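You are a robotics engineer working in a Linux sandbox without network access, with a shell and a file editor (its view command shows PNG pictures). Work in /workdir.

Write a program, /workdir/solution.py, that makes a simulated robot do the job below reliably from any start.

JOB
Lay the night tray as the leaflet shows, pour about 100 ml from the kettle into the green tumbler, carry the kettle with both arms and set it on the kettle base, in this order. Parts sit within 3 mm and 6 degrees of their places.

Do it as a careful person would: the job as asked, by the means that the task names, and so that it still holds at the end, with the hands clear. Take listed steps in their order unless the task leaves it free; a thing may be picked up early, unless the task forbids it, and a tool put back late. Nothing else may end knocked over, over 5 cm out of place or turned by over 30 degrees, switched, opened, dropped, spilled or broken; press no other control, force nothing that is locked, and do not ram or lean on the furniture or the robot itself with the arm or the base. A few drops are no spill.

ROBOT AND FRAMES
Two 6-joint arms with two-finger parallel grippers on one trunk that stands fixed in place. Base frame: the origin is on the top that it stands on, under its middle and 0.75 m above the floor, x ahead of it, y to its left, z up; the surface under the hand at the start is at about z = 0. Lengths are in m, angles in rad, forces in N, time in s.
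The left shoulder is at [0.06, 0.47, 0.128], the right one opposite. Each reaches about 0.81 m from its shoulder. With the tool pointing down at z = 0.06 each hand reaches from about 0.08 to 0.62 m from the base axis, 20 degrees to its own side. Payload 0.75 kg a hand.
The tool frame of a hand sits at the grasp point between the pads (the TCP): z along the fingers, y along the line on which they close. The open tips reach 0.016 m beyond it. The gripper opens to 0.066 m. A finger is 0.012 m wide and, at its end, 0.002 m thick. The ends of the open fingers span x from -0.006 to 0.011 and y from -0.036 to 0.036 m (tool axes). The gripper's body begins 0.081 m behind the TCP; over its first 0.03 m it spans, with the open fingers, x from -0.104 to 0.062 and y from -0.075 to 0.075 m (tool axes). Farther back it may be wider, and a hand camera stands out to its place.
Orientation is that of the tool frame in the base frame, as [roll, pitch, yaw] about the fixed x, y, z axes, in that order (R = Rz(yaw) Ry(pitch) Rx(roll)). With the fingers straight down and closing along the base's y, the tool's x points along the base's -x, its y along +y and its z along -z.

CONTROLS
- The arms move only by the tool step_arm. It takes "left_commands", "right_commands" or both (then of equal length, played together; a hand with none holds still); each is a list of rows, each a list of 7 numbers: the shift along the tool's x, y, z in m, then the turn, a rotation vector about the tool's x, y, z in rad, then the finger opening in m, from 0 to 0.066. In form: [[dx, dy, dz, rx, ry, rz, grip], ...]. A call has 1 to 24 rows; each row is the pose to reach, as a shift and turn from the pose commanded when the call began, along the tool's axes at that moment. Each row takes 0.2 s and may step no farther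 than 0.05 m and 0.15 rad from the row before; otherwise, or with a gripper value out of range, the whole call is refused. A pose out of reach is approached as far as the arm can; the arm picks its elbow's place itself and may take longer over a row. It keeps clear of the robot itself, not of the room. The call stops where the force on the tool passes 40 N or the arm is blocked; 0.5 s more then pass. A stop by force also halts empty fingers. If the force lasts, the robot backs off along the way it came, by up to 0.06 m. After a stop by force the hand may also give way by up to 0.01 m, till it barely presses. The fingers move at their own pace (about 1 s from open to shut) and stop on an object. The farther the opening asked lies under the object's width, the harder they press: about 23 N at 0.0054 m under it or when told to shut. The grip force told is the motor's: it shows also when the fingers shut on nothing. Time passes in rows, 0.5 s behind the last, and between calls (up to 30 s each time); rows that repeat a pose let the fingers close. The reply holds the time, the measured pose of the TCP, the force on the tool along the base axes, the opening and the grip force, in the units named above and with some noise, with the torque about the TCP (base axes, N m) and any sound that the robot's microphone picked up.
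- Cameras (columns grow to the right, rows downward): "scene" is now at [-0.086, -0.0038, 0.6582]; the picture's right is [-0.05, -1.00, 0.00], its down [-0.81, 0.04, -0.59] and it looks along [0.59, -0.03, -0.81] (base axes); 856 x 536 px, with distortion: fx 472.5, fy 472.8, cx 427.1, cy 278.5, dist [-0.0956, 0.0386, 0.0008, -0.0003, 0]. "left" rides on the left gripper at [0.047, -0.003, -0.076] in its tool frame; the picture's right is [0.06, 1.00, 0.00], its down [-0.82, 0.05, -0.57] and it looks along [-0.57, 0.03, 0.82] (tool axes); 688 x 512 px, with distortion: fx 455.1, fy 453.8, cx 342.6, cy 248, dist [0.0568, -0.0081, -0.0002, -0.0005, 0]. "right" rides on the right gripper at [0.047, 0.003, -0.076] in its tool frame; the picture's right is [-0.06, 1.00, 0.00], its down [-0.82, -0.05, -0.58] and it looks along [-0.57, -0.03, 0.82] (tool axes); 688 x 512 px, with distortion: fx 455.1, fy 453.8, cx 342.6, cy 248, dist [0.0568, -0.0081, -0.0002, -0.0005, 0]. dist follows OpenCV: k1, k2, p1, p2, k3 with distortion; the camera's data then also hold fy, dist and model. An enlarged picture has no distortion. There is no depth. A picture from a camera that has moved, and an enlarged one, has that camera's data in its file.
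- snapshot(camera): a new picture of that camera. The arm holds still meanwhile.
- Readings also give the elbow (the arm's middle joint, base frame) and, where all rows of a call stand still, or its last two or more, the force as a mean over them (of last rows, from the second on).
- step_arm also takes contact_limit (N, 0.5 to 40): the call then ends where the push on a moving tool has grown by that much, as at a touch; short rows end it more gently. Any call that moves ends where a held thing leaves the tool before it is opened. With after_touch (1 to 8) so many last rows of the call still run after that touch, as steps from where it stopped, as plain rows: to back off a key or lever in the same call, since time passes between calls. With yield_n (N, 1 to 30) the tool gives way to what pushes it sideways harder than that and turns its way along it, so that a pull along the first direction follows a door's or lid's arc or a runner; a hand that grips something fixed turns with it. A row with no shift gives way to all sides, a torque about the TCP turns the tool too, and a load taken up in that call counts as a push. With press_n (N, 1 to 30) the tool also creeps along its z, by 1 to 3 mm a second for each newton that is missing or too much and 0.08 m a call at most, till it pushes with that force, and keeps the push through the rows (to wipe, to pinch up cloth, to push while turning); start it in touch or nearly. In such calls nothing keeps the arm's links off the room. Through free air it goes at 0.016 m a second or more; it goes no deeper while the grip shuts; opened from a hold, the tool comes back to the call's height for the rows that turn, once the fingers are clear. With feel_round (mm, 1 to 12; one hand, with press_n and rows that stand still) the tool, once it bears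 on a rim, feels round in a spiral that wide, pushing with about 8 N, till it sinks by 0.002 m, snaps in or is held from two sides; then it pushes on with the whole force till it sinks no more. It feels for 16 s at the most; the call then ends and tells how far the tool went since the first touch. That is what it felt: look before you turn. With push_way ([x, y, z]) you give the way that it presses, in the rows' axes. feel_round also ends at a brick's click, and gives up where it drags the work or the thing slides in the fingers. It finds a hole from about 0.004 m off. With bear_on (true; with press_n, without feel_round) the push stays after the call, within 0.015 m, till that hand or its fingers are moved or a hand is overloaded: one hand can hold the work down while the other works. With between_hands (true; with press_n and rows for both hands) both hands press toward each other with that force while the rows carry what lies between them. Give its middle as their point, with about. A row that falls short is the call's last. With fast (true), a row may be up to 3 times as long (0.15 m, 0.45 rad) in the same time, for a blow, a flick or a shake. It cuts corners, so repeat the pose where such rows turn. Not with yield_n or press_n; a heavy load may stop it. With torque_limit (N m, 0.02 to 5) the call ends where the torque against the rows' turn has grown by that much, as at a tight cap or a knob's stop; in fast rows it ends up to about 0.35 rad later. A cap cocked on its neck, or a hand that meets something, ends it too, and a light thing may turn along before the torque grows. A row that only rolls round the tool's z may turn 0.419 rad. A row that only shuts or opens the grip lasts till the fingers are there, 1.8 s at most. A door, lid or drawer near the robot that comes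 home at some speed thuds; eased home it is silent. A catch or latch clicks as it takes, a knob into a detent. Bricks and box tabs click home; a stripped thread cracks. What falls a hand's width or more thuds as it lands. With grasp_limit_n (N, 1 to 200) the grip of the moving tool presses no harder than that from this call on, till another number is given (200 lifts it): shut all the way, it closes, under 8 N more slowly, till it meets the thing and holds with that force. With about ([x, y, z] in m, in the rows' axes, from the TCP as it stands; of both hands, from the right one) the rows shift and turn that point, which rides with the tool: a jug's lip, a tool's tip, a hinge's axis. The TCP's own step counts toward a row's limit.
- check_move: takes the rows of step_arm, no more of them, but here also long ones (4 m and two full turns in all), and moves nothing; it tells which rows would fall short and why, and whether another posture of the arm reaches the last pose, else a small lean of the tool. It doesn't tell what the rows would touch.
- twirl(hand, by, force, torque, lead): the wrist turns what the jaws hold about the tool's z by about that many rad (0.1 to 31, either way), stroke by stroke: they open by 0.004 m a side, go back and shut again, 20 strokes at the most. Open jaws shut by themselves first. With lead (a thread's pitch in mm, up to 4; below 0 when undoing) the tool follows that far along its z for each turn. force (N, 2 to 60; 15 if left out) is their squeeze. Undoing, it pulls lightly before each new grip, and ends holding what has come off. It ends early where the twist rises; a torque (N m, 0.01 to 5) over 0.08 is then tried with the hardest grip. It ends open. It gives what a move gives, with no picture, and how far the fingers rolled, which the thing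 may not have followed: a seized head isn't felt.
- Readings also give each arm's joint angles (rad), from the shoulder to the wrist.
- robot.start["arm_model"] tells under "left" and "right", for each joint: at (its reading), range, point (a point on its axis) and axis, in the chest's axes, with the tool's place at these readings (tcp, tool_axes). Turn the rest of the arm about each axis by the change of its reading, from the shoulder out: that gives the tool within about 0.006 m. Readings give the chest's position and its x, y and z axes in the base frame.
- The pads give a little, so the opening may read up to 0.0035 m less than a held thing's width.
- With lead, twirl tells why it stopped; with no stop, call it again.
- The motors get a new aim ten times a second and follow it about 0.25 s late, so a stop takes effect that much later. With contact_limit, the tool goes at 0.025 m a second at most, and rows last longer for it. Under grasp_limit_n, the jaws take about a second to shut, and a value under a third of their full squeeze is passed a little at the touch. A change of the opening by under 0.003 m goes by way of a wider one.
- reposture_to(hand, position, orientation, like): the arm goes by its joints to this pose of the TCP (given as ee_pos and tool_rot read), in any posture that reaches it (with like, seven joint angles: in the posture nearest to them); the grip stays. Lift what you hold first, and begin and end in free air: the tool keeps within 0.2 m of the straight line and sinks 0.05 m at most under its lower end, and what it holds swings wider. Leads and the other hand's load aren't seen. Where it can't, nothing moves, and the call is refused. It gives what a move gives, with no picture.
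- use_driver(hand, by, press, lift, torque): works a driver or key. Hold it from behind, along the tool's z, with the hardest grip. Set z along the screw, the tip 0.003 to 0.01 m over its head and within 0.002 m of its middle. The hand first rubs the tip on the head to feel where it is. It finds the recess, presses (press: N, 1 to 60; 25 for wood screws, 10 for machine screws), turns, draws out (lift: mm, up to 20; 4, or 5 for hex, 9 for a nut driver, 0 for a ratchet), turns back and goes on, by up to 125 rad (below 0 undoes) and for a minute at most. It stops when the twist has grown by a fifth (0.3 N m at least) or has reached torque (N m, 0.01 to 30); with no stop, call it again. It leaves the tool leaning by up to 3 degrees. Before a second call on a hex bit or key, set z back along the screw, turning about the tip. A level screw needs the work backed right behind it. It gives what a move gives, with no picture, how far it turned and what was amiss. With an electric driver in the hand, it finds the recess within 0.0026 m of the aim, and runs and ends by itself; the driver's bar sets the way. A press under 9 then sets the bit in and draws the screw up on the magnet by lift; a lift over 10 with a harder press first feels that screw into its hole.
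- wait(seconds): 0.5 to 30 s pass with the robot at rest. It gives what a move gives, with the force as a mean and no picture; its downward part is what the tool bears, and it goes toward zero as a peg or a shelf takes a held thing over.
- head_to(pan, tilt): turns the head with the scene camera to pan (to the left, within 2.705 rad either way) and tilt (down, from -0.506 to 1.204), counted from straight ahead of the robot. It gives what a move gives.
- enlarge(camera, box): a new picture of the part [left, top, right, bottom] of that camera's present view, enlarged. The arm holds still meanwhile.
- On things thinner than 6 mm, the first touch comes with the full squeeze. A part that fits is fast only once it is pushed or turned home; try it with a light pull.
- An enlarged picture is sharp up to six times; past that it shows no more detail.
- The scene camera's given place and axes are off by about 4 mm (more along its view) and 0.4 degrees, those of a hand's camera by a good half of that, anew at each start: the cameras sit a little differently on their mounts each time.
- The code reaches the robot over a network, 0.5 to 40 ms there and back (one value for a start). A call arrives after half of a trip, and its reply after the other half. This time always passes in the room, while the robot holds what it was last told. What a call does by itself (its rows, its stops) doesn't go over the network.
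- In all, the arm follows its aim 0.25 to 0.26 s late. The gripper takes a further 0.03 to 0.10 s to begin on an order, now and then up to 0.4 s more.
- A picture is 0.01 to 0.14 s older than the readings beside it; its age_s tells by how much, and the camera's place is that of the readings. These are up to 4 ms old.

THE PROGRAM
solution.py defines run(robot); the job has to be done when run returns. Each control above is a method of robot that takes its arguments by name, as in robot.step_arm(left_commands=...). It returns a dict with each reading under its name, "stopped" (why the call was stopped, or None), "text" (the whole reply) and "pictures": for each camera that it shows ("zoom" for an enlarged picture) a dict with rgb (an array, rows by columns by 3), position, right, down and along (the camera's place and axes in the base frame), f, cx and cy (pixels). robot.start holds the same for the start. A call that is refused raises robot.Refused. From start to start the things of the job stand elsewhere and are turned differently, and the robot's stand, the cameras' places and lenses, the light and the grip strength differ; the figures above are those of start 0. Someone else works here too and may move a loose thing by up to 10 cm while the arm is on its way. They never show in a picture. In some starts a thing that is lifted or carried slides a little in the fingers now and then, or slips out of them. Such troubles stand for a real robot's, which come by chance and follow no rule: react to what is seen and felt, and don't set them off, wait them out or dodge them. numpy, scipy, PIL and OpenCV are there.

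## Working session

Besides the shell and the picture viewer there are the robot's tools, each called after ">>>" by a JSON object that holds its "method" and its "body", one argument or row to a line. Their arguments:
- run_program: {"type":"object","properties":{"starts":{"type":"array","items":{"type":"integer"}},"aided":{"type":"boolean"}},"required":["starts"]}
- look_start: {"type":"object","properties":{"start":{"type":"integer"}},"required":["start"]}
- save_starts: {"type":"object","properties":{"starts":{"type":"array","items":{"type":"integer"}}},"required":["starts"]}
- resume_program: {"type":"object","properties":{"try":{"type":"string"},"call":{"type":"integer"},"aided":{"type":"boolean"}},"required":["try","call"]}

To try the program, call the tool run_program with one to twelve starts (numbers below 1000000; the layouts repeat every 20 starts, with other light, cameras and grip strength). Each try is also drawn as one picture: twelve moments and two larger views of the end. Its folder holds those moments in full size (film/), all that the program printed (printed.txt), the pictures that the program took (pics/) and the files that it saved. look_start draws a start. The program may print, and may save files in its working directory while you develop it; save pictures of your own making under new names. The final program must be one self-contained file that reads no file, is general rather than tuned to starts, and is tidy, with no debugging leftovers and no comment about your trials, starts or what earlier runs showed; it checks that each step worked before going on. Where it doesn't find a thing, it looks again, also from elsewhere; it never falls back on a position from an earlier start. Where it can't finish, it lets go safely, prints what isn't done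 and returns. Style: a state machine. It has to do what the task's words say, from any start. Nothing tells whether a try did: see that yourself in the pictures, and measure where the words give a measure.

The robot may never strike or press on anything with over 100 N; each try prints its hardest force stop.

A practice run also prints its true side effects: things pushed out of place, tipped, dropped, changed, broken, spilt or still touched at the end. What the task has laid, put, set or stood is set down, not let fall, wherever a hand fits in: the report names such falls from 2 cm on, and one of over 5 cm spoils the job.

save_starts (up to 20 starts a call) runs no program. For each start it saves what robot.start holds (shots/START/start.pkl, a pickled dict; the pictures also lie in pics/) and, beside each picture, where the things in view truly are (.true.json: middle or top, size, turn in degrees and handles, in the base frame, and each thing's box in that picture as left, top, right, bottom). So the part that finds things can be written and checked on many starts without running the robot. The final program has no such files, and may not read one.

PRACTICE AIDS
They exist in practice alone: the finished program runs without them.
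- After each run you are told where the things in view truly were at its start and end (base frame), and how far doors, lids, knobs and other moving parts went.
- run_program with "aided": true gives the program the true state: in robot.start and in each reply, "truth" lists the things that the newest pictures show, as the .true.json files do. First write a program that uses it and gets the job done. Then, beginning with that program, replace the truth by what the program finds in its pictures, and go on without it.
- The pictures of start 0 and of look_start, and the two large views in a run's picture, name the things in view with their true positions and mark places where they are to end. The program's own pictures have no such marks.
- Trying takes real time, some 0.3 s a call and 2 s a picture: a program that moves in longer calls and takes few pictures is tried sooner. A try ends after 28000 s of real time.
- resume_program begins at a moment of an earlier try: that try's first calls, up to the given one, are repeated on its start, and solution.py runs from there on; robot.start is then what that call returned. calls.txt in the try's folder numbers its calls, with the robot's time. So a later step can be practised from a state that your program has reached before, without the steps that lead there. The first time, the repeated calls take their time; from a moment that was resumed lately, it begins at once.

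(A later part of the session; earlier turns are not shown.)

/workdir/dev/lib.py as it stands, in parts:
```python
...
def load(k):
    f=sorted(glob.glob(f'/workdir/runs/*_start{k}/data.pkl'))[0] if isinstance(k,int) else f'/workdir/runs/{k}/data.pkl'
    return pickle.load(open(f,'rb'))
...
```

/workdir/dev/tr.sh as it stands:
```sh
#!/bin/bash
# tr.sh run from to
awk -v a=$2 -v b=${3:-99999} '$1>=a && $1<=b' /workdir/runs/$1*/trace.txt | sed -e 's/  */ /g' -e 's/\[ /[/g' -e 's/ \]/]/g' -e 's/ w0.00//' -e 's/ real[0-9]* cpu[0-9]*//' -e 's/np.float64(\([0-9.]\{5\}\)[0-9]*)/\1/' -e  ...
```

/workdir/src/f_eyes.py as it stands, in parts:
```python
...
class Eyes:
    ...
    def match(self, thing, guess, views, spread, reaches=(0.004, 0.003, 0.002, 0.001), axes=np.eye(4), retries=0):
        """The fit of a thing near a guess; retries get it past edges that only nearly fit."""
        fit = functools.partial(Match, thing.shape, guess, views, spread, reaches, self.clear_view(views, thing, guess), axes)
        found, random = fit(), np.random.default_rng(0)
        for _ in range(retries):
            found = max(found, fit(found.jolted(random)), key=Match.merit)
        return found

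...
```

View /workdir/runs/016_start77/film.png

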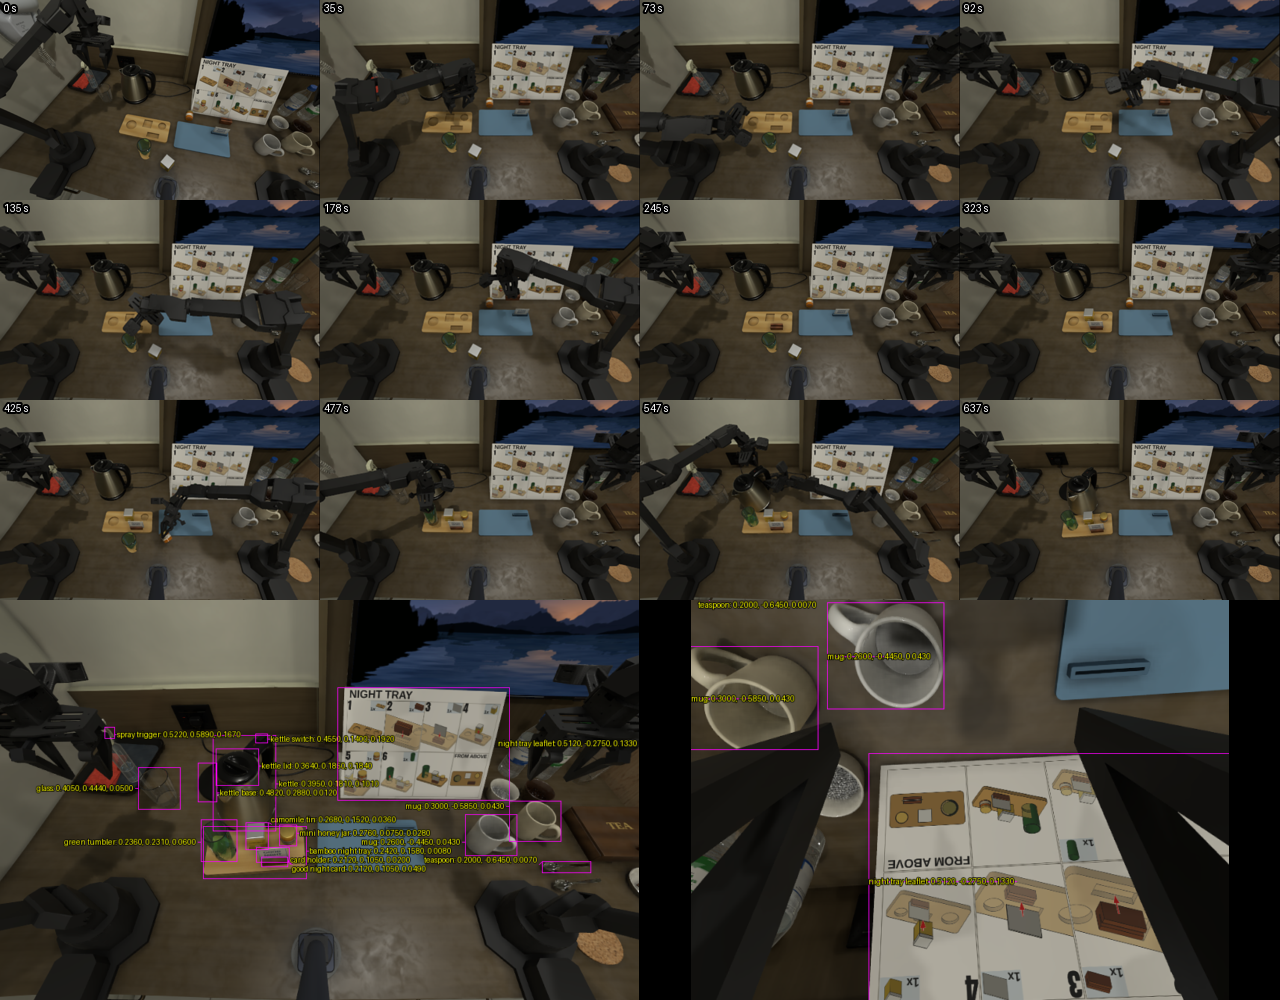

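```bash
cd /workdir && cat > dev/k1.py <<'E'
import pickle,sys,glob,numpy as np
np.set_printoptions(precision=3,suppress=True,linewidth=200)
run,a,b=sys.argv[1],int(sys.argv[2]),int(sys.argv[3])
calls=pickle.load(open(glob.glob(f'runs/{run}*/calls.pkl')[0],'rb'))
for n,name,kw,r,st in calls:
    if a<=n<=b:
        print(n,name,{k:(len(v) if isinstance(v,list) else v) for k,v in kw.items()},'t',r.get('clock'))
        for s in ('left','right'):
            if s+'_ee_pos' in r: print('   ',s,r[s+'_ee_pos'],r[s+'_tool_rot'],'F',r[s+'_contact_force'],'M',r[s+'_moment'],'w',r[s+'_grip_width'],r[s+'_gripper_force'],'q',r[s+'_joint angles'])
        if r.get('stopped'): print('   ',r['text'][:300].replace('\n',' | '))
        for o in r.get('truth') or []:
            if any(x in o['name'] for x in sys.argv[4:]): print('      ',{k:o[k] for k in o if k in('name','centre','yaw','tilt')})
E
python dev/k1.py 016_start77 327 330 kettle; echo; dev/tr.sh 016_start73 185 245 | head -70
```

```text
327 step_arm {'left_commands': 5, 'right_commands': 5} t 526.2
    left [0.471, 0.2109, 0.2158] [2.978, 0.25, 1.532] F [7.0, -1.7, -3.5] M [0.11, -0.01, 0.1] w 0.0395 32.1 q [0.503, 0.257, 0.0, 1.3, 0.15, 1.326, -1.103]
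    right [0.4547, 0.1688, 0.1053] [2.861, 1.311, -2.225] F [4.6, 3.6, -5.5] M [-0.11, 0.17, -0.24] w 0.0325 33.3 q [0.953, 0.951, 0.0, 0.955, 1.866, 0.258, -1.868]
       {'name': 'kettle', 'centre': [0.472, 0.252, 0.131], 'yaw': -92.0, 'tilt': 3}
       {'name': 'kettle base', 'centre': [0.484, 0.286, 0.012], 'yaw': -93.0, 'tilt': 0}
       {'name': 'kettle switch', 'centre': [0.47, 0.181, 0.223]}
       {'name': 'kettle lid', 'centre': [0.474, 0.283, 0.214]}
       {'name': 'kettle cord', 'centre': [0.592, 0.156, 0.004]}
       {'name': 'kettle plug', 'centre': [0.679, 0.41, 0.07], 'yaw': -90.0, 'tilt': 90}
       {'name': 'kettle socket switch', 'centre': [0.691, 0.449, 0.075]}
328 step_arm {'left_commands': 7, 'right_commands': 7} t 528.2
    left [0.4589, 0.2065, 0.2326] [2.976, 0.321, 1.552] F [7.1, -1.5, -4.9] M [-0.08, -0.25, 0.16] w 0.0395 32.4 q [0.501, 0.202, 0.0, 1.337, 0.206, 1.307, -1.087]
    right [0.4435, 0.1548, 0.126] [2.951, 1.311, -2.126] F [4.8, 4.4, -5.7] M [-0.12, 0.25, -0.37] w 0.0325 32.7 q [0.953, 0.845, 0.0, 1.087, 1.934, 0.269, -1.963]
       {'name': 'kettle', 'centre': [0.459, 0.24, 0.145], 'yaw': -91.0, 'tilt': 7}
       {'name': 'kettle base', 'centre': [0.484, 0.286, 0.012], 'yaw': -93.0, 'tilt': 0}
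       {'name': 'kettle switch', 'centre': [0.459, 0.178, 0.243]}
       {'name': 'kettle lid', 'centre': [0.461, 0.278, 0.225]}
       {'name': 'kettle cord', 'centre': [0.592, 0.156, 0.004]}
       {'name': 'kettle plug', 'centre': [0.679, 0.41, 0.07], 'yaw': -90.0, 'tilt': 90}
       {'name': 'kettle socket switch', 'centre': [0.691, 0.449, 0.075]}
329 step_arm {'left_commands': 10, 'right_commands': 10} t 531.6
    left [0.4268, 0.1903, 0.2752] [2.949, 0.422, 1.555] F [1.6, -0.2, 1.7] M [0.12, 0.12, 0.01] w 0.0 25.7 q [0.541, 0.093, 0.0, 1.368, 0.265, 1.302, -1.026]
    right [0.4199, 0.1331, 0.1447] [3.131, 1.291, -1.925] F [1.2, 0.4, -3.4] M [0.02, -0.02, 0.07] w 0.0312 33.0 q [0.96, 0.705, 0.0, 1.271, 1.983, 0.281, -2.072]
    clock: 531.6 | left_ee_pos: [0.4268, 0.1903, 0.2752] | left_tool_rot: [2.949, 0.422, 1.555] | left_contact_force: [1.6, -0.2, 1.7] | left_moment: [0.12, 0.12, 0.01] | left_grip_width: 0.0 | left_gripper_force: 25.7 | left_joint angles: [0.541, 0.093, 0.0, 1.368, 0.265, 1.302, -1.026] | left_elbow: [0.1339, 0.425, 0
       {'name': 'kettle', 'centre': [0.422, 0.219, 0.14], 'yaw': -81.0, 'tilt': 24}
       {'name': 'kettle base', 'centre': [0.484, 0.285, 0.012], 'yaw': -93.0, 'tilt': 0}
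       {'name': 'kettle switch', 'centre': [0.437, 0.188, 0.251]}
       {'name': 'kettle lid', 'centre': [0.421, 0.278, 0.206]}
       {'name': 'kettle cord', 'centre': [0.592, 0.156, 0.004]}
       {'name': 'kettle plug', 'centre': [0.679, 0.41, 0.07], 'yaw': -90.0, 'tilt': 90}
       {'name': 'kettle socket switch', 'centre': [0.691, 0.449, 0.075]}
330 step_arm {'left_commands': 11, 'right_commands': 11} t 534.5
    left [0.4524, 0.2054, 0.2803] [2.878, 0.388, 1.524] F [-2.3, 4.4, 14.1] M [0.13, 0.07, -0.03] w 0.0 26.0 q [0.504, 0.122, 0.0, 1.312, 0.222, 1.299, -1.079]
    right [0.4504, 0.1473, 0.1602] [-3.102, 1.349, -1.906] F [-1.7, -13.9, 1.9] M [-0.07, -0.43, 0.22] w 0.0291 32.6 q [0.939, 0.789, 0.0, 1.096, 1.897, 0.262, -1.976]
       {'name': 'kettle', 'centre': [0.432, 0.223, 0.146], 'yaw': -65.0, 'tilt': 32}
       {'name': 'kettle base', 'centre': [0.484, 0.286, 0.012], 'yaw': -93.0, 'tilt': 0}
       {'name': 'kettle switch', 'centre': [0.457, 0.211, 0.255]}
       {'name': 'kettle lid', 'centre': [0.421, 0.289, 0.204]}
       {'name': 'kettle cord', 'centre': [0.592, 0.156, 0.004]}
       {'name': 'kettle plug', 'centre': [0.679, 0.41, 0.07], 'yaw': -90.0, 'tilt': 90}
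       {'name': 'kettle socket switch', 'centre': [0.691, 0.449, 0.075]}

 187 match_seated card holder q0.69 seen76 [0.2 -0.2 -0.1]mm [0.2 0. 0.]deg
 187 match_seated card q0.65 seen412 [0. -0.3 -0.]mm [-2. -0. 0.]deg
 187 match_seated tin q0.66 seen179 [-0.2 -0.6 -0.2]mm [-0.9 -0.4 0.]deg
 187 match_seated honey jar q0.72 seen336 [-0.1 -0.4 -0.5]mm [0.5 -0.2 0.]deg
 187 CHOOSE honey jar clock323
 188 plan tumbler right cost4.6 final1 lean45>45 h62 roll12 from[141. -118.5 26.6] to[261.8 147.4 5.1]
 188 REACH tumbler clock323
 192 match_before_hand tumbler q0.71 seen289 [4.1 -0.5 0.7]mm [-0.2 -0.8 0.3]deg
 193 settle 1 calls [0.6 1.1 1.8] [0.2 -0.3 -0.]
 193 GRASP tumbler clock340
 194 settle 1 calls [-22.8 -0.1 25.1] [-0.2 -0.2 0.4]
 195 match_resting tumbler q0.73 seen213 [0.3 -0.3 -0.4]mm [-0.2 -0.8 -0.2]deg
 197 grip (0.0,) ['53.5 21.5N']
 197 LIFT tumbler clock343
 200 match_held tumbler q0.42 seen387 [46.7 1.2 34.1]mm [1.3 -42.2 0.5]deg
 200 CARRY tumbler clock346
 200 plan tumbler right cost2.3 final0 lean43>3 h85 roll0 from[104.6 -112.3 14.4] to[125. -30. 0.]
 201 ALIGN tumbler clock350
 202 STOP stopped in row 2 (right hand): the held thing left the tool; the commanded pose is now the measured one
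 202 TROUBLE stopped in row 2 (right hand): the held thing left the tool; the commanded pose is now the measured one
 202 RECOVER tumbler clock352
 205 grip (0.066,) ['66.0 0.1N']
 207 REFUSED reposture_to it found no way there; nothing moved
 207 RECOVER tumbler clock356
 210 grip (0.066,) ['66.0 0.0N']
 212 REFUSED reposture_to it found no way there; nothing moved
 212 RECOVER tumbler clock361
 215 grip (0.066,) ['66.0 0.0N']
 217 REFUSED reposture_to it found no way there; nothing moved
 217 RECOVER tumbler clock365
 220 grip (0.066,) ['66.0 0.1N']
 222 REFUSED reposture_to it found no way there; nothing moved
 222 RECOVER tumbler clock370
 225 grip (0.066,) ['66.0 0.0N']
 225 TROUBLE the right arm cannot reach along that line
 225 RECOVER tumbler clock373
 228 grip (0.066,) ['66.0 0.0N']
 228 TROUBLE the right arm cannot reach along that line
 228 RECOVER tumbler clock376
 231 grip (0.066,) ['66.0 0.0N']
 231 TROUBLE the right arm cannot reach along that line
 231 RECOVER tumbler clock379
 234 grip (0.066,) ['66.0 0.2N']
 234 TROUBLE the right arm cannot reach along that line
 234 RECOVER tumbler clock383
 237 grip (0.066,) ['66.0 0.1N']
 237 TROUBLE the right arm cannot reach along that line
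 237 RECOVER tumbler clock386
 240 grip (0.066,) ['66.0 0.0N']
 240 TROUBLE the right arm cannot reach along that line
 240 GIVE_UP tumbler clock389
 242 END clock390
```

View /workdir/runs/016_start73/film.png

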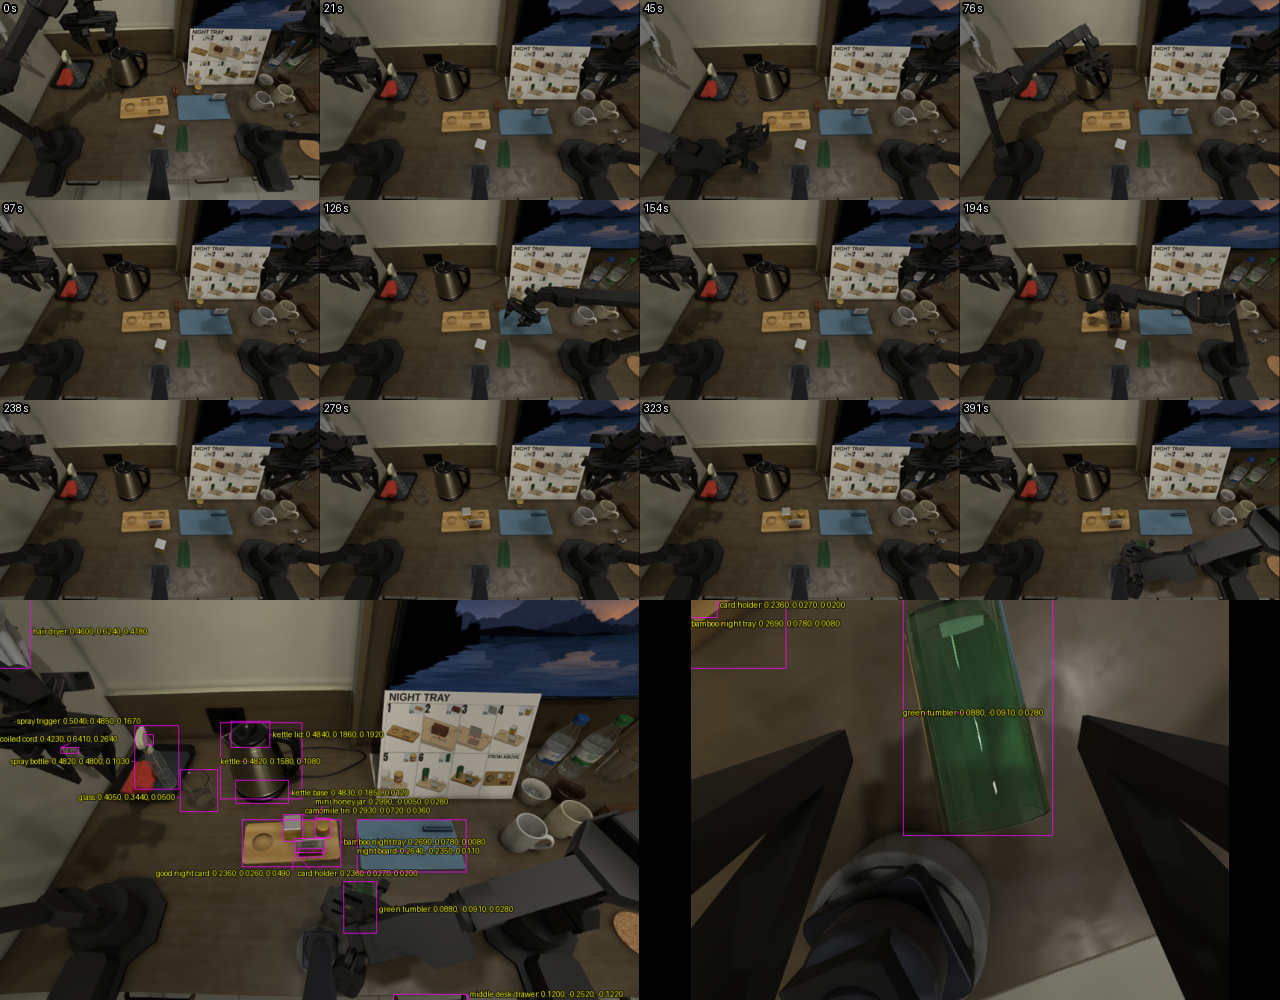

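```bash
cd /workdir && cat > dev/k2.py <<'E'
import pickle,sys,glob,re,collections
# all unusual reply texts
seen=collections.Counter()
for f in sorted(glob.glob('runs/01[3-9]*/calls.pkl')+glob.glob('runs/0[2-9]*/calls.pkl')):
    try: calls=pickle.load(open(f,'rb'))
    except Exception: continue
    for c in calls:
        n,name,kw,r=c[:4]
        for line in r.get('text','').split('\n'):
            if re.match(r'(clock|left_|right_|chest|head pan|truth|picture)',line) or not line.strip(): continue
            key=re.sub(r'[-0-9.]+','#',line)[:150]
            if seen[key]<3: print(f.split('/')[1],n,name,line[:300])
            seen[key]+=1
print(seen.most_common(20))
print(sorted(r.keys()))
E
python dev/k2.py; python dev/k1.py 016_start73 192 202 tumbler | cut -c1-200
```

```text
013_start49 4 snapshot taken
013_start49 5 enlarge 3.31 times; it has an f, cx and cy of its own
013_start49 6 enlarge 3.28 times; it has an f, cx and cy of its own
013_start49 7 snapshot taken
013_start49 8 enlarge 3.28 times; it has an f, cx and cy of its own
013_start49 17 step_arm left joints allow a turn about the tool's z of: [4.189, -1.745]
013_start49 19 snapshot taken
013_start49 20 step_arm left joints allow a turn about the tool's z of: [2.967, -3.142]
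013_start49 21 step_arm left joints allow a turn about the tool's z of: [1.745, -4.189]
013_start49 44 step_arm right joints allow a turn about the tool's z of: [2.618, -3.316]
013_start49 47 step_arm right joints allow a turn about the tool's z of: [4.363, -1.571]
013_start49 48 step_arm right joints allow a turn about the tool's z of: [5.76, -0.175]
014_start41 157 step_arm left hand out of reach, approached as far as the arm can: row 4 (row 4: joint 5 at its end (1 is at the shoulder); short by 0.002 m and 0.105 rad)
016_start61 182 step_arm left hand out of reach, approached as far as the arm can: row 11 (row 11: joint 5 at its end (1 is at the shoulder); short by 0.006 m and 0.017 rad)
016_start73 194 step_arm right hand out of reach, approached as far as the arm can: row 3 (row 3: the arm would meet the robot's body; short by 0.006 m and 0.0 rad)
016_start73 201 step_arm right hand out of reach, approached as far as the arm can: row 7 (row 7: the arm would meet the robot's body; short by 0.005 m and 0.07 rad)
016_start73 202 step_arm stopped in row 2 (right hand): the held thing left the tool; the commanded pose is now the measured one
016_start73 206 step_arm right hand out of reach, approached as far as the arm can: row 1 (row 1: the arm would meet the robot's body; short by 0.019 m and 0.035 rad)
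016_start77 329 step_arm stopped in row 10 (left hand): the held thing left the tool; the commanded pose is now the measured one
016_start77 330 step_arm heard: click
016_start77 331 step_arm stops so far: 1, the hardest at 40 N
016_start77 331 step_arm stopped in row 3 (left hand): the force on the tool passed its limit at 40 N (the readings are from after the stop); the commanded pose is now the measured one
016_start77 332 step_arm stops so far: 1, the hardest at 40 N
016_start77 333 step_arm stops so far: 1, the hardest at 40 N
016_start77 335 step_arm heard: click
016_start77 335 step_arm stopped in row 1 (left hand): the force on the tool passed its limit at 50 N (the readings are from after the stop); the commanded pose is now the measured one
016_start77 352 step_arm stopped in row 1 (right hand): the arm was blocked; the commanded pose is now the measured one
016_start77 355 step_arm stopped in row 1 (right hand): the arm was blocked; the commanded pose is now the measured one
[("right joints allow a turn about the tool's z of: [#, #]", 2985), ("left joints allow a turn about the tool's z of: [#, #]", 2292), ('# times; it has an f, cx and cy of its own', 1984), ('taken', 1635), ('stops so far: #, the hardest at # N', 100), ("right hand out of reach, approached as far as the arm can: row # (row #: the arm would meet the robot's body; short by # m and # rad)", 8), ('left hand out of reach, approached as far as the arm can: row # (row #: joint # at its end (# is at the shoulder); short by # m and # rad)', 2), ('heard: click', 2), ('stopped in row # (left hand): the force on the tool passed its limit at # N (the readings are from after the stop); the commanded pose is now the meas', 2), ('stopped in row # (right hand): the arm was blocked; the commanded pose is now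 the measured one', 2), ('stopped in row # (right hand): the held thing left the tool; the commanded pose is now the measured one', 1), ('stopped in row # (left hand): the held thing left the tool; the commanded pose is now the measured one', 1)]
['2.65 times; it has an f, cx and cy of its own', 'stopped', 'text', 'truth']
192 snapshot {'camera': 'right'} t None
       {'name': 'green tumbler', 'centre': [0.091, -0.106, 0.027], 'yaw': -101.0, 'tilt': 88}
193 step_arm {'right_commands': 5} t 339.5
    left [0.2207, 0.389, 0.3293] [3.138, -0.014, 3.124] F [0.7, -0.2, 1.0] M [0.03, 0.02, -0.03] w 0.062 0.1 q [0.463, -0.517, 0.0, 1.709, 0.003, 1.963, 0.445]
    right [0.0524, -0.0992, 0.0599] [3.128, -0.752, 0.039] F [-0.1, 0.3, 2.1] M [-0.08, -0.08, -0.11] w 0.066 0.1 q [1.944, 0.349, 0.0, 1.881, -0.726, 1.309, -0.89]
       {'name': 'green tumbler', 'centre': [0.091, -0.106, 0.027], 'yaw': -101.0, 'tilt': 88}
194 step_arm {'right_commands': 8} t 340.7
    left [0.2207, 0.389, 0.3293] [3.138, -0.014, 3.124] F [0.3, 0.0, 0.5] M [0.03, 0.0, -0.03] w 0.062 0.1 q [0.463, -0.517, 0.0, 1.709, 0.003, 1.963, 0.445]
    right [0.0579, -0.1007, 0.0513] [3.119, -0.75, 0.052] F [-1.2, 0.5, 1.6] M [-0.09, -0.09, -0.07] w 0.066 0.2 q [1.932, 0.358, 0.0, 1.902, -0.737, 1.278, -0.888]
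       {'name': 'green tumbler', 'centre': [0.091, -0.106, 0.027], 'yaw': -101.0, 'tilt': 88}
195 snapshot {'camera': 'right'} t None
       {'name': 'green tumbler', 'centre': [0.091, -0.106, 0.027], 'yaw': -101.0, 'tilt': 88}
196 step_arm {'right_commands': 3} t 342.3
    left [0.2207, 0.389, 0.3293] [3.138, -0.014, 3.124] F [0.4, 0.4, 0.5] M [0.0, 0.01, 0.03] w 0.062 0.1 q [0.463, -0.517, 0.0, 1.709, 0.003, 1.963, 0.445]
    right [0.058, -0.1005, 0.0508] [3.126, -0.754, 0.049] F [-5.5, 1.8, 8.2] M [-0.16, -0.07, -0.24] w 0.0535 21.7 q [1.934, 0.358, 0.0, 1.906, -0.742, 1.276, -0.88]
       {'name': 'green tumbler', 'centre': [0.092, -0.107, 0.027], 'yaw': -100.0, 'tilt': 88}
197 wait {'seconds': 0.5} t 343.3
    left [0.2207, 0.389, 0.3293] [3.138, -0.014, 3.124] F [0.1, -0.4, 0.9] M [0.0, 0.02, 0.01] w 0.062 0.1 q [0.463, -0.517, 0.0, 1.709, 0.003, 1.963, 0.445]
    right [0.0581, -0.1005, 0.0508] [3.126, -0.754, 0.051] F [-5.9, 2.8, 8.9] M [-0.16, -0.05, -0.23] w 0.0535 21.5 q [1.934, 0.358, 0.0, 1.908, -0.744, 1.274, -0.88]
       {'name': 'green tumbler', 'centre': [0.092, -0.107, 0.027], 'yaw': -100.0, 'tilt': 88}
198 step_arm {'right_commands': 6} t 345.6
    left [0.2207, 0.3892, 0.3294] [3.138, -0.014, 3.124] F [0.3, -0.3, 0.6] M [0.02, 0.0, 0.0] w 0.062 0.0 q [0.463, -0.517, 0.0, 1.709, 0.003, 1.963, 0.445]
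    right [0.0593, -0.1011, 0.0877] [3.112, -0.75, 0.047] F [1.4, 0.7, -4.4] M [0.15, 0.12, 0.08] w 0.051 21.5 q [1.927, 0.288, 0.0, 1.866, -0.714, 1.363, -0.962]
       {'name': 'green tumbler', 'centre': [0.082, -0.107, 0.05], 'yaw': -124.0, 'tilt': 58}
199 snapshot {'camera': 'right'} t None
       {'name': 'green tumbler', 'centre': [0.082, -0.107, 0.05], 'yaw': -124.0, 'tilt': 58}
200 enlarge {'camera': 'scene', 'box': 4} t None
       {'name': 'green tumbler', 'centre': [0.082, -0.107, 0.05], 'yaw': -124.0, 'tilt': 58}
201 step_arm {'right_commands': 16} t 350.3
    left [0.2207, 0.3892, 0.3294] [3.138, -0.014, 3.124] F [0.2, -0.9, -0.1] M [0.03, 0.05, 0.0] w 0.062 0.0 q [0.463, -0.517, 0.0, 1.709, 0.003, 1.963, 0.445]
    right [0.0765, -0.0872, 0.098] [-3.056, -0.482, -0.412] F [-0.2, 0.1, -2.7] M [-0.16, -0.08, -0.05] w 0.051 21.4 q [1.754, 0.276, 0.0, 1.73, -0.456, 1.368, -0.852]
       {'name': 'green tumbler', 'centre': [0.088, -0.093, 0.056], 'yaw': -156.0, 'tilt': 44}
202 step_arm {'right_commands': 2} t 351.6
    left [0.2207, 0.3892, 0.3294] [3.138, -0.014, 3.124] F [-0.2, -0.7, 0.9] M [0.05, 0.12, 0.02] w 0.062 0.0 q [0.463, -0.517, 0.0, 1.709, 0.003, 1.963, 0.445]
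    right [0.0926, -0.0888, 0.0838] [-3.037, -0.482, -0.438] F [0.4, -1.5, -0.1] M [0.14, 0.02, 0.08] w 0.0 8.7 q [1.719, 0.281, 0.0, 1.775, -0.476, 1.306, -0.833]
    clock: 351.6 | left_ee_pos: [0.2207, 0.3892, 0.3294] | left_tool_rot: [3.138, -0.014, 3.124] | left_contact_force: [-0.2, -0.7, 0.9] | left_moment: [0.05, 0.12, 0.02] | left_grip_width: 0.062 | le
       {'name': 'green tumbler', 'centre': [0.088, -0.091, 0.028], 'yaw': -106.0, 'tilt': 88}
```

```bash
cd /workdir && for s in 60 61 62 63 64 67 68 74 76 77 79; do echo -n "$s: "; grep -E "^ *[0-9]+ [A-Z_]{4,} " runs/016_start$s/trace.txt | grep -v -E "STOP|TROUBLE|SOUND|REFUSED" | awk '{s=$2; sub(/_KETTLE/,"k",s); if(s=="LOOK"||s=="CHOOSE"||s=="LIFT"||s=="CARRY"||s=="CALIBRATE") next; if (s=="REACH") printf "| %s(%s) ", substr($3,1,4),$1; else printf "%s ", tolower(substr(s,1,3)) (s~/k$/?"K":"")}'; echo; done
```

```text
60: beg | card(67) gra ali ins rel | card(99) gra ali slo rel | tin(124) gra ali ins rel | hone(156) gra ali ins ali ins ali ins rel | tumb(214) gra ali ins rel reaK graK briK til fil mea retK set let 
61: beg | card(70) gra ali ins rel | card(100) gra ali slo rel | tin(127) | tin(137) gra ali ins rel | hone(186) gra ali ins rel | tumb(218) gra ali ins rel | tumb(252) gra ali ins rel reaK graK let reaK graK let reaK graK let reaK graK let reaK graK let reaK graK let reaK graK let reaK graK let reaK graK let reaK graK let giv 
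62: beg | card(72) gra ali ins rel | card(100) | card(110) gra ali ins rel | card(146) gra ali slo rel | tin(171) gra ali ins rel | hone(203) gra ali ins rel | tumb(235) gra ali ins rel reaK graK briK til fil mea retK set let 
63: beg | card(73) gra ali ins rel | card(104) gra ali slo rel | tin(130) gra ali ins rel | hone(163) gra ali ins rel | tumb(195) gra ali ins rel reaK graK briK til fil mea retK set let 
64: beg | card(66) gra ali ins rel | card(96) gra ali slo rel | tin(124) gra ali ins rel | tin(157) gra ali ins rel | hone(187) gra ali ins rel | tumb(216) gra ali ins rel reaK graK briK til fil mea retK set let 
67: beg | card(69) gra ali ins rel | card(99) gra ali slo rel | tin(126) gra ali ins rel | hone(157) gra ali ins rel | tumb(186) gra ali ins rel reaK graK briK til fil mea til fil mea retK set set let reaK graK retK set let 
68: beg | card(68) gra ali ins rel | card(102) gra ali slo rel | tin(129) gra ali ins rel | tin(155) gra ali ins rel | hone(185) gra ali ins rel | tumb(214) gra rec rec | tumb(237) gra ali ins rel | tumb(264) gra ali ins rel reaK graK briK til fil mea retK set set set set set set set set set set let reaK graK retK giv let 
74: beg | card(69) | card(77) gra ali ins rel | card(112) gra ali slo rel | tin(145) gra ali ins rel | hone(177) gra ali ins rel | tumb(209) gra ali ins rel reaK graK briK til fil mea retK set let reaK graK retK set let 
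76: beg | card(70) gra ali ins rel | card(102) gra ali slo rel | tin(131) | tin(139) gra ali ins ali ins ali ins ali ins ali ins rel | hone(213) gra ali ins rel | tumb(241) gra ali ins rel reaK graK briK til fil mea retK set let reaK graK retK set let reaK graK retK set let reaK graK retK set let reaK graK retK set let reaK graK retK set let 
77: beg | card(68) | card(76) gra ali ins rel | card(102) gra ali ins rel | card(138) gra ali slo rel | tin(162) gra ali ins rel | card(195) gra nud rel | hone(211) gra ali ins rel | hone(242) gra ali ins rel | tumb(273) gra ali ins rel reaK graK briK rec retK rec retK set rec retK set rec retK set rec retK set rec retK set rec retK set rec retK set rec retK set rec retK set giv let 
79: beg | card(70) gra ali ins rel | card(101) gra ali slo rel | hone(126) gra ali ins rel | tin(155) gra ali ins rel | tin(182) gra ali ins rel | hone(216) gra ali ins ali ins ali ins rel | tumb(270) gra ali ins rel reaK graK briK til fil mea retK set let 
```

```bash
cd /workdir && cat src/e_things.py src/f_eyes.py
```

```text
# ---------------------------------------------------------------------------------- the things

RACK = shift(mm(85, 40, 8))


def yaws(last, step, first=0):
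    return spin(Z, np.arange(first, last, step) * DEG)


def combined(first, second):
    return (np.array(first)[:, None] @ np.array(second)[None]).reshape(-1, 4, 4)


def grasp(height, pitch, yaw):
    """A tool pose in a part's frame: from above, closing along y, and pitched about that line."""
    return spin(Z, yaw * DEG) @ frame(mm(0, 0, height), -Z, Y) @ spin(Y, pitch * DEG)


class Thing:
    """Something to be found; its stances are the ways it may be turned.

    Its coats are (lowest height in mm, tint, spread), from the bottom up. A tint is log(red / green),
    log(blue / green) and log(green), counted from the desk's."""

    looseness = ([0.006, 0.006, 0.001], [0.002, 0.002, 0.06])  # how far a fit may move and turn it

    def __init__(self, name, shape, solids, coats, stances, is_flat=False):
        self.name, self.shape, self.body, self.stances, self.is_flat = name, shape, solids, stances, is_flat
        self.coat_heights, self.tints, self.spreads = map(np.array, zip(*coats))
        self.points = np.vstack([solid.points(0.02) for solid in solids])
        self.pose = None

    def solids(self):
        return [] if self.pose is None else [solid.at(self.pose) for solid in self.body]

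    def middle(self):
        return placed(self.pose, self.shape.middle)

    def likeness(self, tints, coat):
        return np.exp(-0.5 * norm((tints - self.tints[coat]) / self.spreads[coat]) ** 2)

    def resting(self, spot, stances):
        """Poses on the desk with the middle over a spot."""
        return shift((spot - placed(stances, self.shape.middle)) * [1, 1, 0]) @ stances


class Part(Thing):
    """A thing that belongs on the tray.

    place: its pose on the tray; turns: the turns that leave it the same; grasps: (cost, tool pose);
    tip: the rotation vector that lowers one corner into its recess."""

    def __init__(self, name, shape, solid, coats, stances, place, turns, grasps, tip):
        super().__init__(name, shape, [solid], coats, stances)
        self.place, self.turns, self.tip = shift(mm(*place)), turns, np.array(tip) * DEG
        self.grasp_costs, self.grasps = map(np.array, zip(*grasps))
        self.is_round, self.can_stand = solid.is_round, solid.high[1] > 0.005
        self.looseness = ([0.004, 0.004, 0.0005], 0.05) if self.can_stand else ([0.004, 0.004, 1e-5], 0.02)

    def resting(self, spot, stances):
        """Poses with the middle over a spot and the lowest point at the spot's height."""
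        poses = super().resting(spot, stances)
        poses[:, 2, 3] += spot[2] - placed(poses, self.shape.points)[..., 2].min(1)
        return poses

    def either_way(self, pose):
        """The pose, and for a part that lies on its side also the one with its ends changed over."""
        is_lying = abs(pose[2, 2]) < 0.6
        return about(placed(pose, self.shape.middle), yaws(360, 180 if is_lying else 360)) @ pose

    def width(self, grasp):
        """What the fingers close on."""
        return norm(2 * self.body[0].high[:2] * grasp[..., :2, 1])

    def opening(self, grasp):
        return np.minimum(self.width(grasp) + 0.017, OPEN)

    def ways_in(self, seat):
        """For each corner, poses that lead into a recess: tipped above it, that corner dipped in, then against
        the walls, upright, and pressed home."""
        ways = []
        for tip in self.tip * [(1, 1, 0), (-1, -1, 0), (1, -1, 0), (-1, 1, 0)]:
            toward = unit(np.cross(tip, Z)) if self.is_round else np.sign(np.cross(tip, Z))
            tipped, upright = about(toward * self.body[0].high, spin(tip)), np.eye(4)
            steps = (-2.5, 18, tipped), (-2.5, 6.3, tipped), (2, 6.3, tipped), (1.6, 4, upright), (0.6, -2.5, upright)
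            ways.append([seat @ shift((aside * toward + rise * Z) * MM) @ pose for aside, rise, pose in steps])
        return np.array(ways)


def is_near(pose, other, distance=0.0027, angle=5.5 * DEG):
    way = untwist(inverse(other) @ pose)
    return (norm(way[..., :3]) < distance) & (norm(way[..., 3:]) < angle)


def pitched(height, pitches, cost=0.0, yaw=0):
    """Grasps at one height, pitched either way."""
    return [(cost, grasp(height, pitch, yaw)) for pitch in sorted({*pitches, *-np.array(pitches)})]


def make_things():
    """The leaflet, the board, the tray, the kettle, and the parts in the leaflet's order."""
    level = [np.eye(4)]
    leaning = level + [spin(way, angle * DEG) for angle, count in ((11, 6), (22, 10)) for way in circle(count)]
    fallen, inverted = [spin(Y, math.pi / 2)], [spin(Y, math.pi)]
    round_stances = np.concatenate([leaning, combined(yaws(360, 15), fallen), inverted])
    tin_stances = np.concatenate([combined(leaning + inverted, yaws(90, 10)), combined(yaws(360, 10), fallen)])
    rocked = level + [spin(axis, sign * angle * DEG) for axis, angle in ((X, 18), (Y, 11)) for sign in (-1, 1)]
    holder_stances = np.concatenate([combined(yaws(180, 9), rocked + inverted),
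                                     combined(yaws(360, 10), [spin(X, math.pi / 2)] + fallen)])
    steep, flat = range(0, 61, 10), range(45, 151, 15)
    leaves = [block(420, 60, 0, 301, y=30).at(shift(mm(0, -98, 0)) @ spin(X, -28.4 * DEG)), block(420, 76, 0, 240, y=58)]
    kettle_solids = [drum(84, 0, 85), drum(76, 85, 130), drum(68, 130, 170), drum(58, 170, 201),
                     block(30, 30, 150, 185, x=-63), block(75, 40, 165, 205, x=85), block(30, 36, 30, 180, x=118)]
    honey = (0.3, -0.7, -0.25), (0.11, 0.3, 0.45)
    return [
        Thing("leaflet", LEAFLET_SHAPE, leaves, [(0, (-0.11, 0.22, 0.85), (0.06, 0.08, 0.3))], yaws(-50, 4, -130)),
        Thing("board", BOARD_SHAPE, [block(270, 150, 0, 8), block(84, 18, 0, 22, 85, 40)],
              [(0, (-0.38, 0.41, 0.4), (0.08, 0.08, 0.4))], yaws(0, 4, -180), True),
        Thing("tray", TRAY_SHAPE, [block(250, 120, 0, 15)], [(0, (0.07, -0.2, 0.67), (0.06, 0.09, 0.3))],
              yaws(360, 4), True),
        Thing("kettle", KETTLE_SHAPE, kettle_solids, [(0, (-0.03, 0.0, -1.2), (0.12, 0.25, 0.6))], yaws(360, 10)),
        Part("card holder", HOLDER_SHAPE, block(60, 24, 0, 30), [(0, (0.33, -0.1, -0.35), (0.11, 0.18, 0.6))],
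             holder_stances, (50, -35, 5), yaws(360, 180),
             pitched(30, steep[:5]) + pitched(20, flat, 0.3) + pitched(17, flat, 1.0, 90), (-9, 4, 0)),
        Part("card", CARD_SHAPE, block(70, 2, 0, 60), [(0, (-0.15, 0.27, 0.45), (0.05, 0.07, 0.35))],
             yaws(-30, 5, -150), (50, -35, 18.6), yaws(360, 360),
             [pair for yaw in (0, 180) for pair in pitched(46, steep[:4], 0.8, yaw) + pitched(46, (40, 50, 60, 70), 0.0, yaw)],
             (0, 0, 0)),
        Part("tin", TIN_SHAPE, block(45, 45, 0, 62),
             [(0, (0.02, -0.75, 0.2), (0.07, 0.22, 0.5)), (52, (-0.12, 0.24, 0.85), (0.06, 0.12, 0.45))],
             tin_stances, (8, 24, 5), yaws(360, 90),
             pitched(46, steep) + pitched(34, flat, 0.2) + pitched(17, flat[1:6], 1.0), (-5, 5, 0)),
        Part("honey jar", JAR_SHAPE, drum(20, 0, 45), [(0, *honey), (36, (0.04, -0.45, 0.6), (0.07, 0.16, 0.5))],
             round_stances, (85, 26, 5), yaws(360, 15),
             pitched(34, steep) + pitched(25, flat, 0.3) + pitched(14, flat[2:5], 1.0), (0, 8, 0)),
        Part("tumbler", TUMBLER_SHAPE, drum(28.5, 0, 110), [(0, (-0.4, -0.12, -0.05), (0.13, 0.17, 0.5))],
             round_stances, (-75, 0, 5), yaws(360, 15),
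             pitched(88, steep[:5]) + pitched(62, flat, 0.3) + pitched(28, flat[3:], 0.6), (0, 7, 0))]

# ---------------------------------------------------------------------------------- looking

GOOD_FIT, SURE_FIT, SURE_WORTH = 0.4, 0.65, 0.31
DESK = np.array([(x, y, 0.0) for x in np.arange(0.0, 0.63, 0.008) for y in np.arange(-0.5, 0.38, 0.008)])


class Eyes:
    """Takes pictures, and finds things in them."""

    def __init__(self, rig, things):
        self.rig, self.things = rig, things
        self.scene_error = np.eye(4)

    def look(self, arm=None, box=None):
        """A view from the head or from an arm's hand, or an enlarged part of it."""
        robot, camera = self.rig.robot, arm.side if arm else "scene"
        reply = robot.enlarge(camera=camera, box=box) if box else robot.snapshot(camera=camera)
        view = View(reply["pictures"]["zoom" if box else camera], arm)
        if arm:
            arm.refine(view.pose @ inverse(arm.mount))
            view.pose = arm.camera(arm.q)
        else:
            view.pose = view.pose @ self.scene_error
        for other in self.rig.arms:
            for points in other.hulls()[:2 if other is arm else None]:
                view.hide(points, 0.002 if other is arm else 0.004)
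        return view

    def overview(self, arm=None):
        """A view that knows the desk's tint."""
        view = self.look(arm)
        pixels = view.project(DESK[(np.abs(DESK[:, :2] - [0.32, 0]) < [0.22, 0.4]).all(1)])
        view.desk_tint = np.median(view.tints(pixels[None, view.in_sight(pixels)])[0], 0)
        return view

    def zoom(self, view, middle, radius):
        size = np.array(view.hidden.shape[::-1])
        half = size * np.clip(radius / view.grain(middle) / size[1], 1 / 12, 1 / 2)
        centre = np.clip(view.project(middle), half, size - half)
        enlarged = self.look(view.arm, np.rint(np.r_[centre - half, centre + half]).astype(int).tolist())
        enlarged.desk_tint = view.desk_tint
        return enlarged

    def others(self, thing):
        return [solid for other in self.things if other is not thing for solid in other.solids()]

    def clear_view(self, views, thing, pose):
        """Hides what stands before a thing at this pose; gives the height up to which it is sunk in something."""
        middle, others = placed(pose, thing.shape.middle), self.others(thing)
        for view in views:
            view.hidden, eye = view.robot.copy(), origin(view.pose)
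            for solid in others:
                corners = solid.points()
                if corners[:, 2].max() > 0.025 and (thing.is_flat or norm(corners.mean(0) - eye) < norm(middle - eye)):
                    view.hide(corners)
        foot = origin(pose) + 0.006 * Z
        return max([-1.0] + [solid.points()[:, 2].max() + 0.001 for solid in others if solid.distance(foot) < 0])

    def match(self, thing, guess, views, spread, reaches=(0.004, 0.003, 0.002, 0.001), axes=np.eye(4), retries=0):
        """The fit of a thing near a guess; retries get it past edges that only nearly fit."""
        fit = functools.partial(Match, thing.shape, guess, views, spread, reaches, self.clear_view(views, thing, guess), axes)
        found, random = fit(), np.random.default_rng(0)
        for _ in range(retries):
            found = max(found, fit(found.jolted(random)), key=Match.merit)
        return found

    def match_near(self, thing, view, spot, reach, tries=8):
        """The best fit of a thing that rests within reach of a spot."""
        poses = thing.resting(spot * [1, 1, 0] + 0.004 * Z, thing.stances)
        guesses = search(view, thing.shape, poses, reach, self.clear_view([view], thing, poses[0]))
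        return self.best_of(thing, view, guesses[:tries])

    def best_of(self, thing, view, guesses, retries=0):
        """The best fit from any of the guesses, judged by edges and colours."""
        fits = []
        for guess in guesses:
            if isinstance(thing, Part):
                found = self.match(thing, guess, [view], ([0.005, 0.005, 0.002], 0.12), retries=retries)
                found.pose = self.come_to_rest(thing, found.pose, view)
            else:
                found = self.match(thing, guess, [view], thing.looseness, (0.012, 0.006, 0.003, 0.0015))
            found.worth = found.quality * (0.3 + self.colour_fit(thing, view, found.pose))
            fits.append(found)
        return max(fits, key=lambda found: found.worth)

    def measure(self, thing, view, spot):
        """Like match_near, and tries whether a part rather leans a little, or lies the other way round."""
        found = self.match_near(thing, view, spot, 0.025)
        if isinstance(thing, Part) and found.quality > 0.7 * GOOD_FIT:
            nudges = about(thing.shape.middle, spin([0 * X, X, -X, Y, -Y], 9 * DEG))
            found = self.best_of(thing, view, combined(thing.either_way(found.pose), nudges), 6)
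        return found

    @staticmethod
    def colour_fit(thing, view, pose):
        """How well the colours at a pose suit a thing (0 to 1)."""
        outside = thing.points + 0.005 * unit(placed(inverse(pose), origin(view.pose)) - thing.points)
        points = thing.points[clearance(outside[:, None], thing.body) > 0.001]
        pixels = view.project(placed(pose, 0.88 * points + 0.12 * thing.shape.middle))
        coats = np.searchsorted(thing.coat_heights[1:] * MM, points[:, 2])
        seen = view.in_sight(pixels)
        return thing.likeness(view.tints(pixels[None])[0], coats) @ seen / (seen.sum() + 1)

    def come_to_rest(self, part, pose, view):
        """One view leaves the distance open: slides a part along the line of sight until something bears it."""
        ray = placed(pose, part.shape.middle) - origin(view.pose)
        rises = np.arange(20) * MM - placed(pose, part.shape.points)[:, 2].min()
        poses = shift(np.outer(rises / ray[2], ray)) @ pose
        floors = [thing.solids()[0] for thing in self.things if thing.is_flat and thing.pose is not None]
        first = (clearance(placed(poses, part.shape.points), floors) > -0.002).argmax()
        return poses[first + 2 * (first > 0)]

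    def confirm(self, thing, view):
        """The fit of a thing that still is where it was last seen, else None."""
        if thing.pose is None:
            return None
        found = self.match(thing, thing.pose, [view], thing.looseness, (0.004, 0.002, 0.001))
        return found if found.quality > GOOD_FIT and is_near(found.pose, thing.pose, 0.005, 7 * DEG) else None

    def match_seated(self, part, seat, view):
        """The fit of a part that sits in its recess; a card may have slid along its slot."""
        if part.can_stand:
            return self.match(part, seat, [view], (0.0005, 0.012), (0.002, 0.001))
        guesses = [seat @ shift(mm(x, 0, 0)) @ spin(X, angle * DEG) for x in range(-15, 16, 3) for angle in (-4, -2, 0, 2, 4)]
        spread = [0.002, 0.0007, 0.0003], [0.015, 0.005, 0.005]
        return max((self.match(part, guess, [view], spread, (0.002, 0.001), seat) for guess in guesses),
                   key=lambda found: found.quality)

    def likely_spots(self, thing, view, coat, count=6):
        """The free spots on the desk over which one of a thing's colours shows most."""
        height, width = view.robot.shape
        alike = thing.likeness(view.tints(np.dstack(np.meshgrid(range(width), range(height)))), coat) * (view.robot == 0)
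        eye, spots = origin(view.pose), DESK + thing.shape.middle[2] * Z
        alike = cv2.GaussianBlur(alike, (0, 0), 0.3 * thing.shape.size * view.focal[0] / eye[2])
        pixels = view.project(spots)
        u, v = np.rint(pixels).astype(int).clip(0, [width - 1, height - 1]).T
        view.hidden = view.robot
        sight_lines = spots[:, None] + unit(eye - spots)[:, None] * np.arange(0, 0.25, 0.04)[:, None]
        scores = alike[v, u] * view.in_sight(pixels) * (clearance(sight_lines, self.others(thing) + TRUNK[2:]) > 0)
        scores[clearance(DESK[:, None] + 0.012 * Z, self.others(thing)) < 0.002] *= 0.3
        found = []
        while len(found) < count and scores.max() > 0.02:
            found.append(DESK[scores.argmax()])
            scores[norm(DESK - found[-1]) < thing.shape.size] = 0
        return found

    def candidates(self, thing, view):
        """Places where the view seems to show a thing, the likeliest first."""
        spots = [spot for coat in range(len(thing.tints)) for spot in self.likely_spots(thing, view, coat)]
        fits = [self.match_near(thing, view, spot, 0.7 * thing.shape.size, 4) for spot in spots]
        middles = []
        for found in sorted(fits, key=lambda found: -found.worth):
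            middle = placed(found.pose, thing.shape.middle)
            if all(norm(middle - other) > 0.02 for other in middles):
                middles.append(middle)
        return middles[:3]

    def find(self, thing, view):
        """Measures a thing in enlarged pictures: first where it was, then wherever the view seems to show it."""
        radius, best = thing.shape.size + 0.025, None
        if thing.pose is not None:
            best = self.confirm(thing, self.zoom(view, thing.middle(), radius))
        if not best:
            thing.pose, fits = None, []
            for middle in self.candidates(thing, view):
                fits.append(self.measure(thing, self.zoom(view, middle, radius), middle))
                if fits[-1].worth > SURE_WORTH:
                    break
            best = max((found for found in fits if found.quality > GOOD_FIT), key=lambda found: found.worth, default=None)
        if best:
            thing.pose = best.pose
        return best

    def level_head(self, tray, view):
        """Corrects the head's camera so that the tray lies flat on the desk."""
        view = self.zoom(view, tray.middle(), tray.shape.size + 0.025)
        seen = self.match(tray, tray.pose, [view], (0.01, 0.02), (0.005, 0.003, 0.0015, 0.001)).pose
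        tray.pose = shift(-seen[2, 3] * Z) @ levelled(seen)
        self.scene_error = self.scene_error @ inverse(view.pose) @ tray.pose @ inverse(seen) @ view.pose

    def match_from_afar(self, tray, view):
        """The fit of the tray in the picture of a hand that may be centimetres from where it is read."""
        guesses = about(tray.middle(), yaws(7, 3, -6)) @ tray.pose
        guesses = [tray.pose] + search(view, tray.shape, guesses, 0.05, self.clear_view([view], tray, tray.pose))[:3]
        fits = [self.match(tray, guess, [view], (0.02, 0.06), (0.016, 0.01, 0.006, 0.003, 0.002, 0.001)) for guess in guesses]
        return max(fits, key=lambda found: found.quality)

    def match_resting(self, part, guess, view, play, retries=12):
        """The fit of a part in a hand's picture. A card is seen edge on: only its height tells how far off it is."""
        spread = ([play, play, 0.5 * play], 0.06) if part.can_stand else ([play, play, 1e-5], [0.05, 1e-4, 0.04])
        return self.match(part, guess, [view], spread, axes=spin(Z, heading(guess[:3, 0])), retries=retries)

    def match_before_hand(self, part, view, head):
        """The fit of a part that the hand is about to take; the head could not well tell how far off it is."""
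        poses = part.either_way(part.pose) if len(part.tints) == 1 else [part.pose]
        sight = unit(part.middle() - origin(head.pose)) * [1, 1, part.can_stand]
        guesses = [*combined(shift(np.outer(mm(0, 7, -7), sight)), poses),
                   *search(view, part.shape, poses, 0.012, self.clear_view([view], part, part.pose))]
        return max((self.match_resting(part, guess, view, 0.004) for guess in guesses), key=lambda found:
                   found.quality - 5 * norm(placed(found.pose, part.shape.middle) - part.middle()))

    def match_held(self, part, arm, views):
        """The fit of a part between the fingers, where it may have slid down or swung."""
        tool = axes = arm.tool()
        spread, swings = ([0.004, 0.001, 0.004], [0.015, 0.08, 0.015]), (0, -8, 8, -17, 17, -28, 28, -42, 42)
        if not part.can_stand:  # the fingers hide a card from the head, and the hand sees only how far it has sunk
            views, axes, spread, swings = views[:1], part.pose, ([1e-5, 0.0005, 0.003], [0.005, 1e-4, 0.005]), (0,)
        found = self.match(part, part.pose, views, spread, axes=axes, retries=8)
        if found.quality < SURE_FIT + 0.05:
            guesses = [shift(mm(0, 0, -drop)) @ about(origin(tool), spin(tool[:3, 1], angle * DEG)) @ part.pose
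                       for angle in swings for drop in (0, 5, 10, 15, 21, -5)]
            guesses.sort(key=lambda guess: -self.match(part, guess, views, spread, (0.004,), axes).quality)
            other = max((self.match(part, guess, views, spread, axes=axes, retries=4) for guess in guesses[:6]),
                        key=lambda other: other.quality)
            if other.quality > found.quality + 0.06 and other.seen > 0.7 * found.seen:
                found = other
        return found
```

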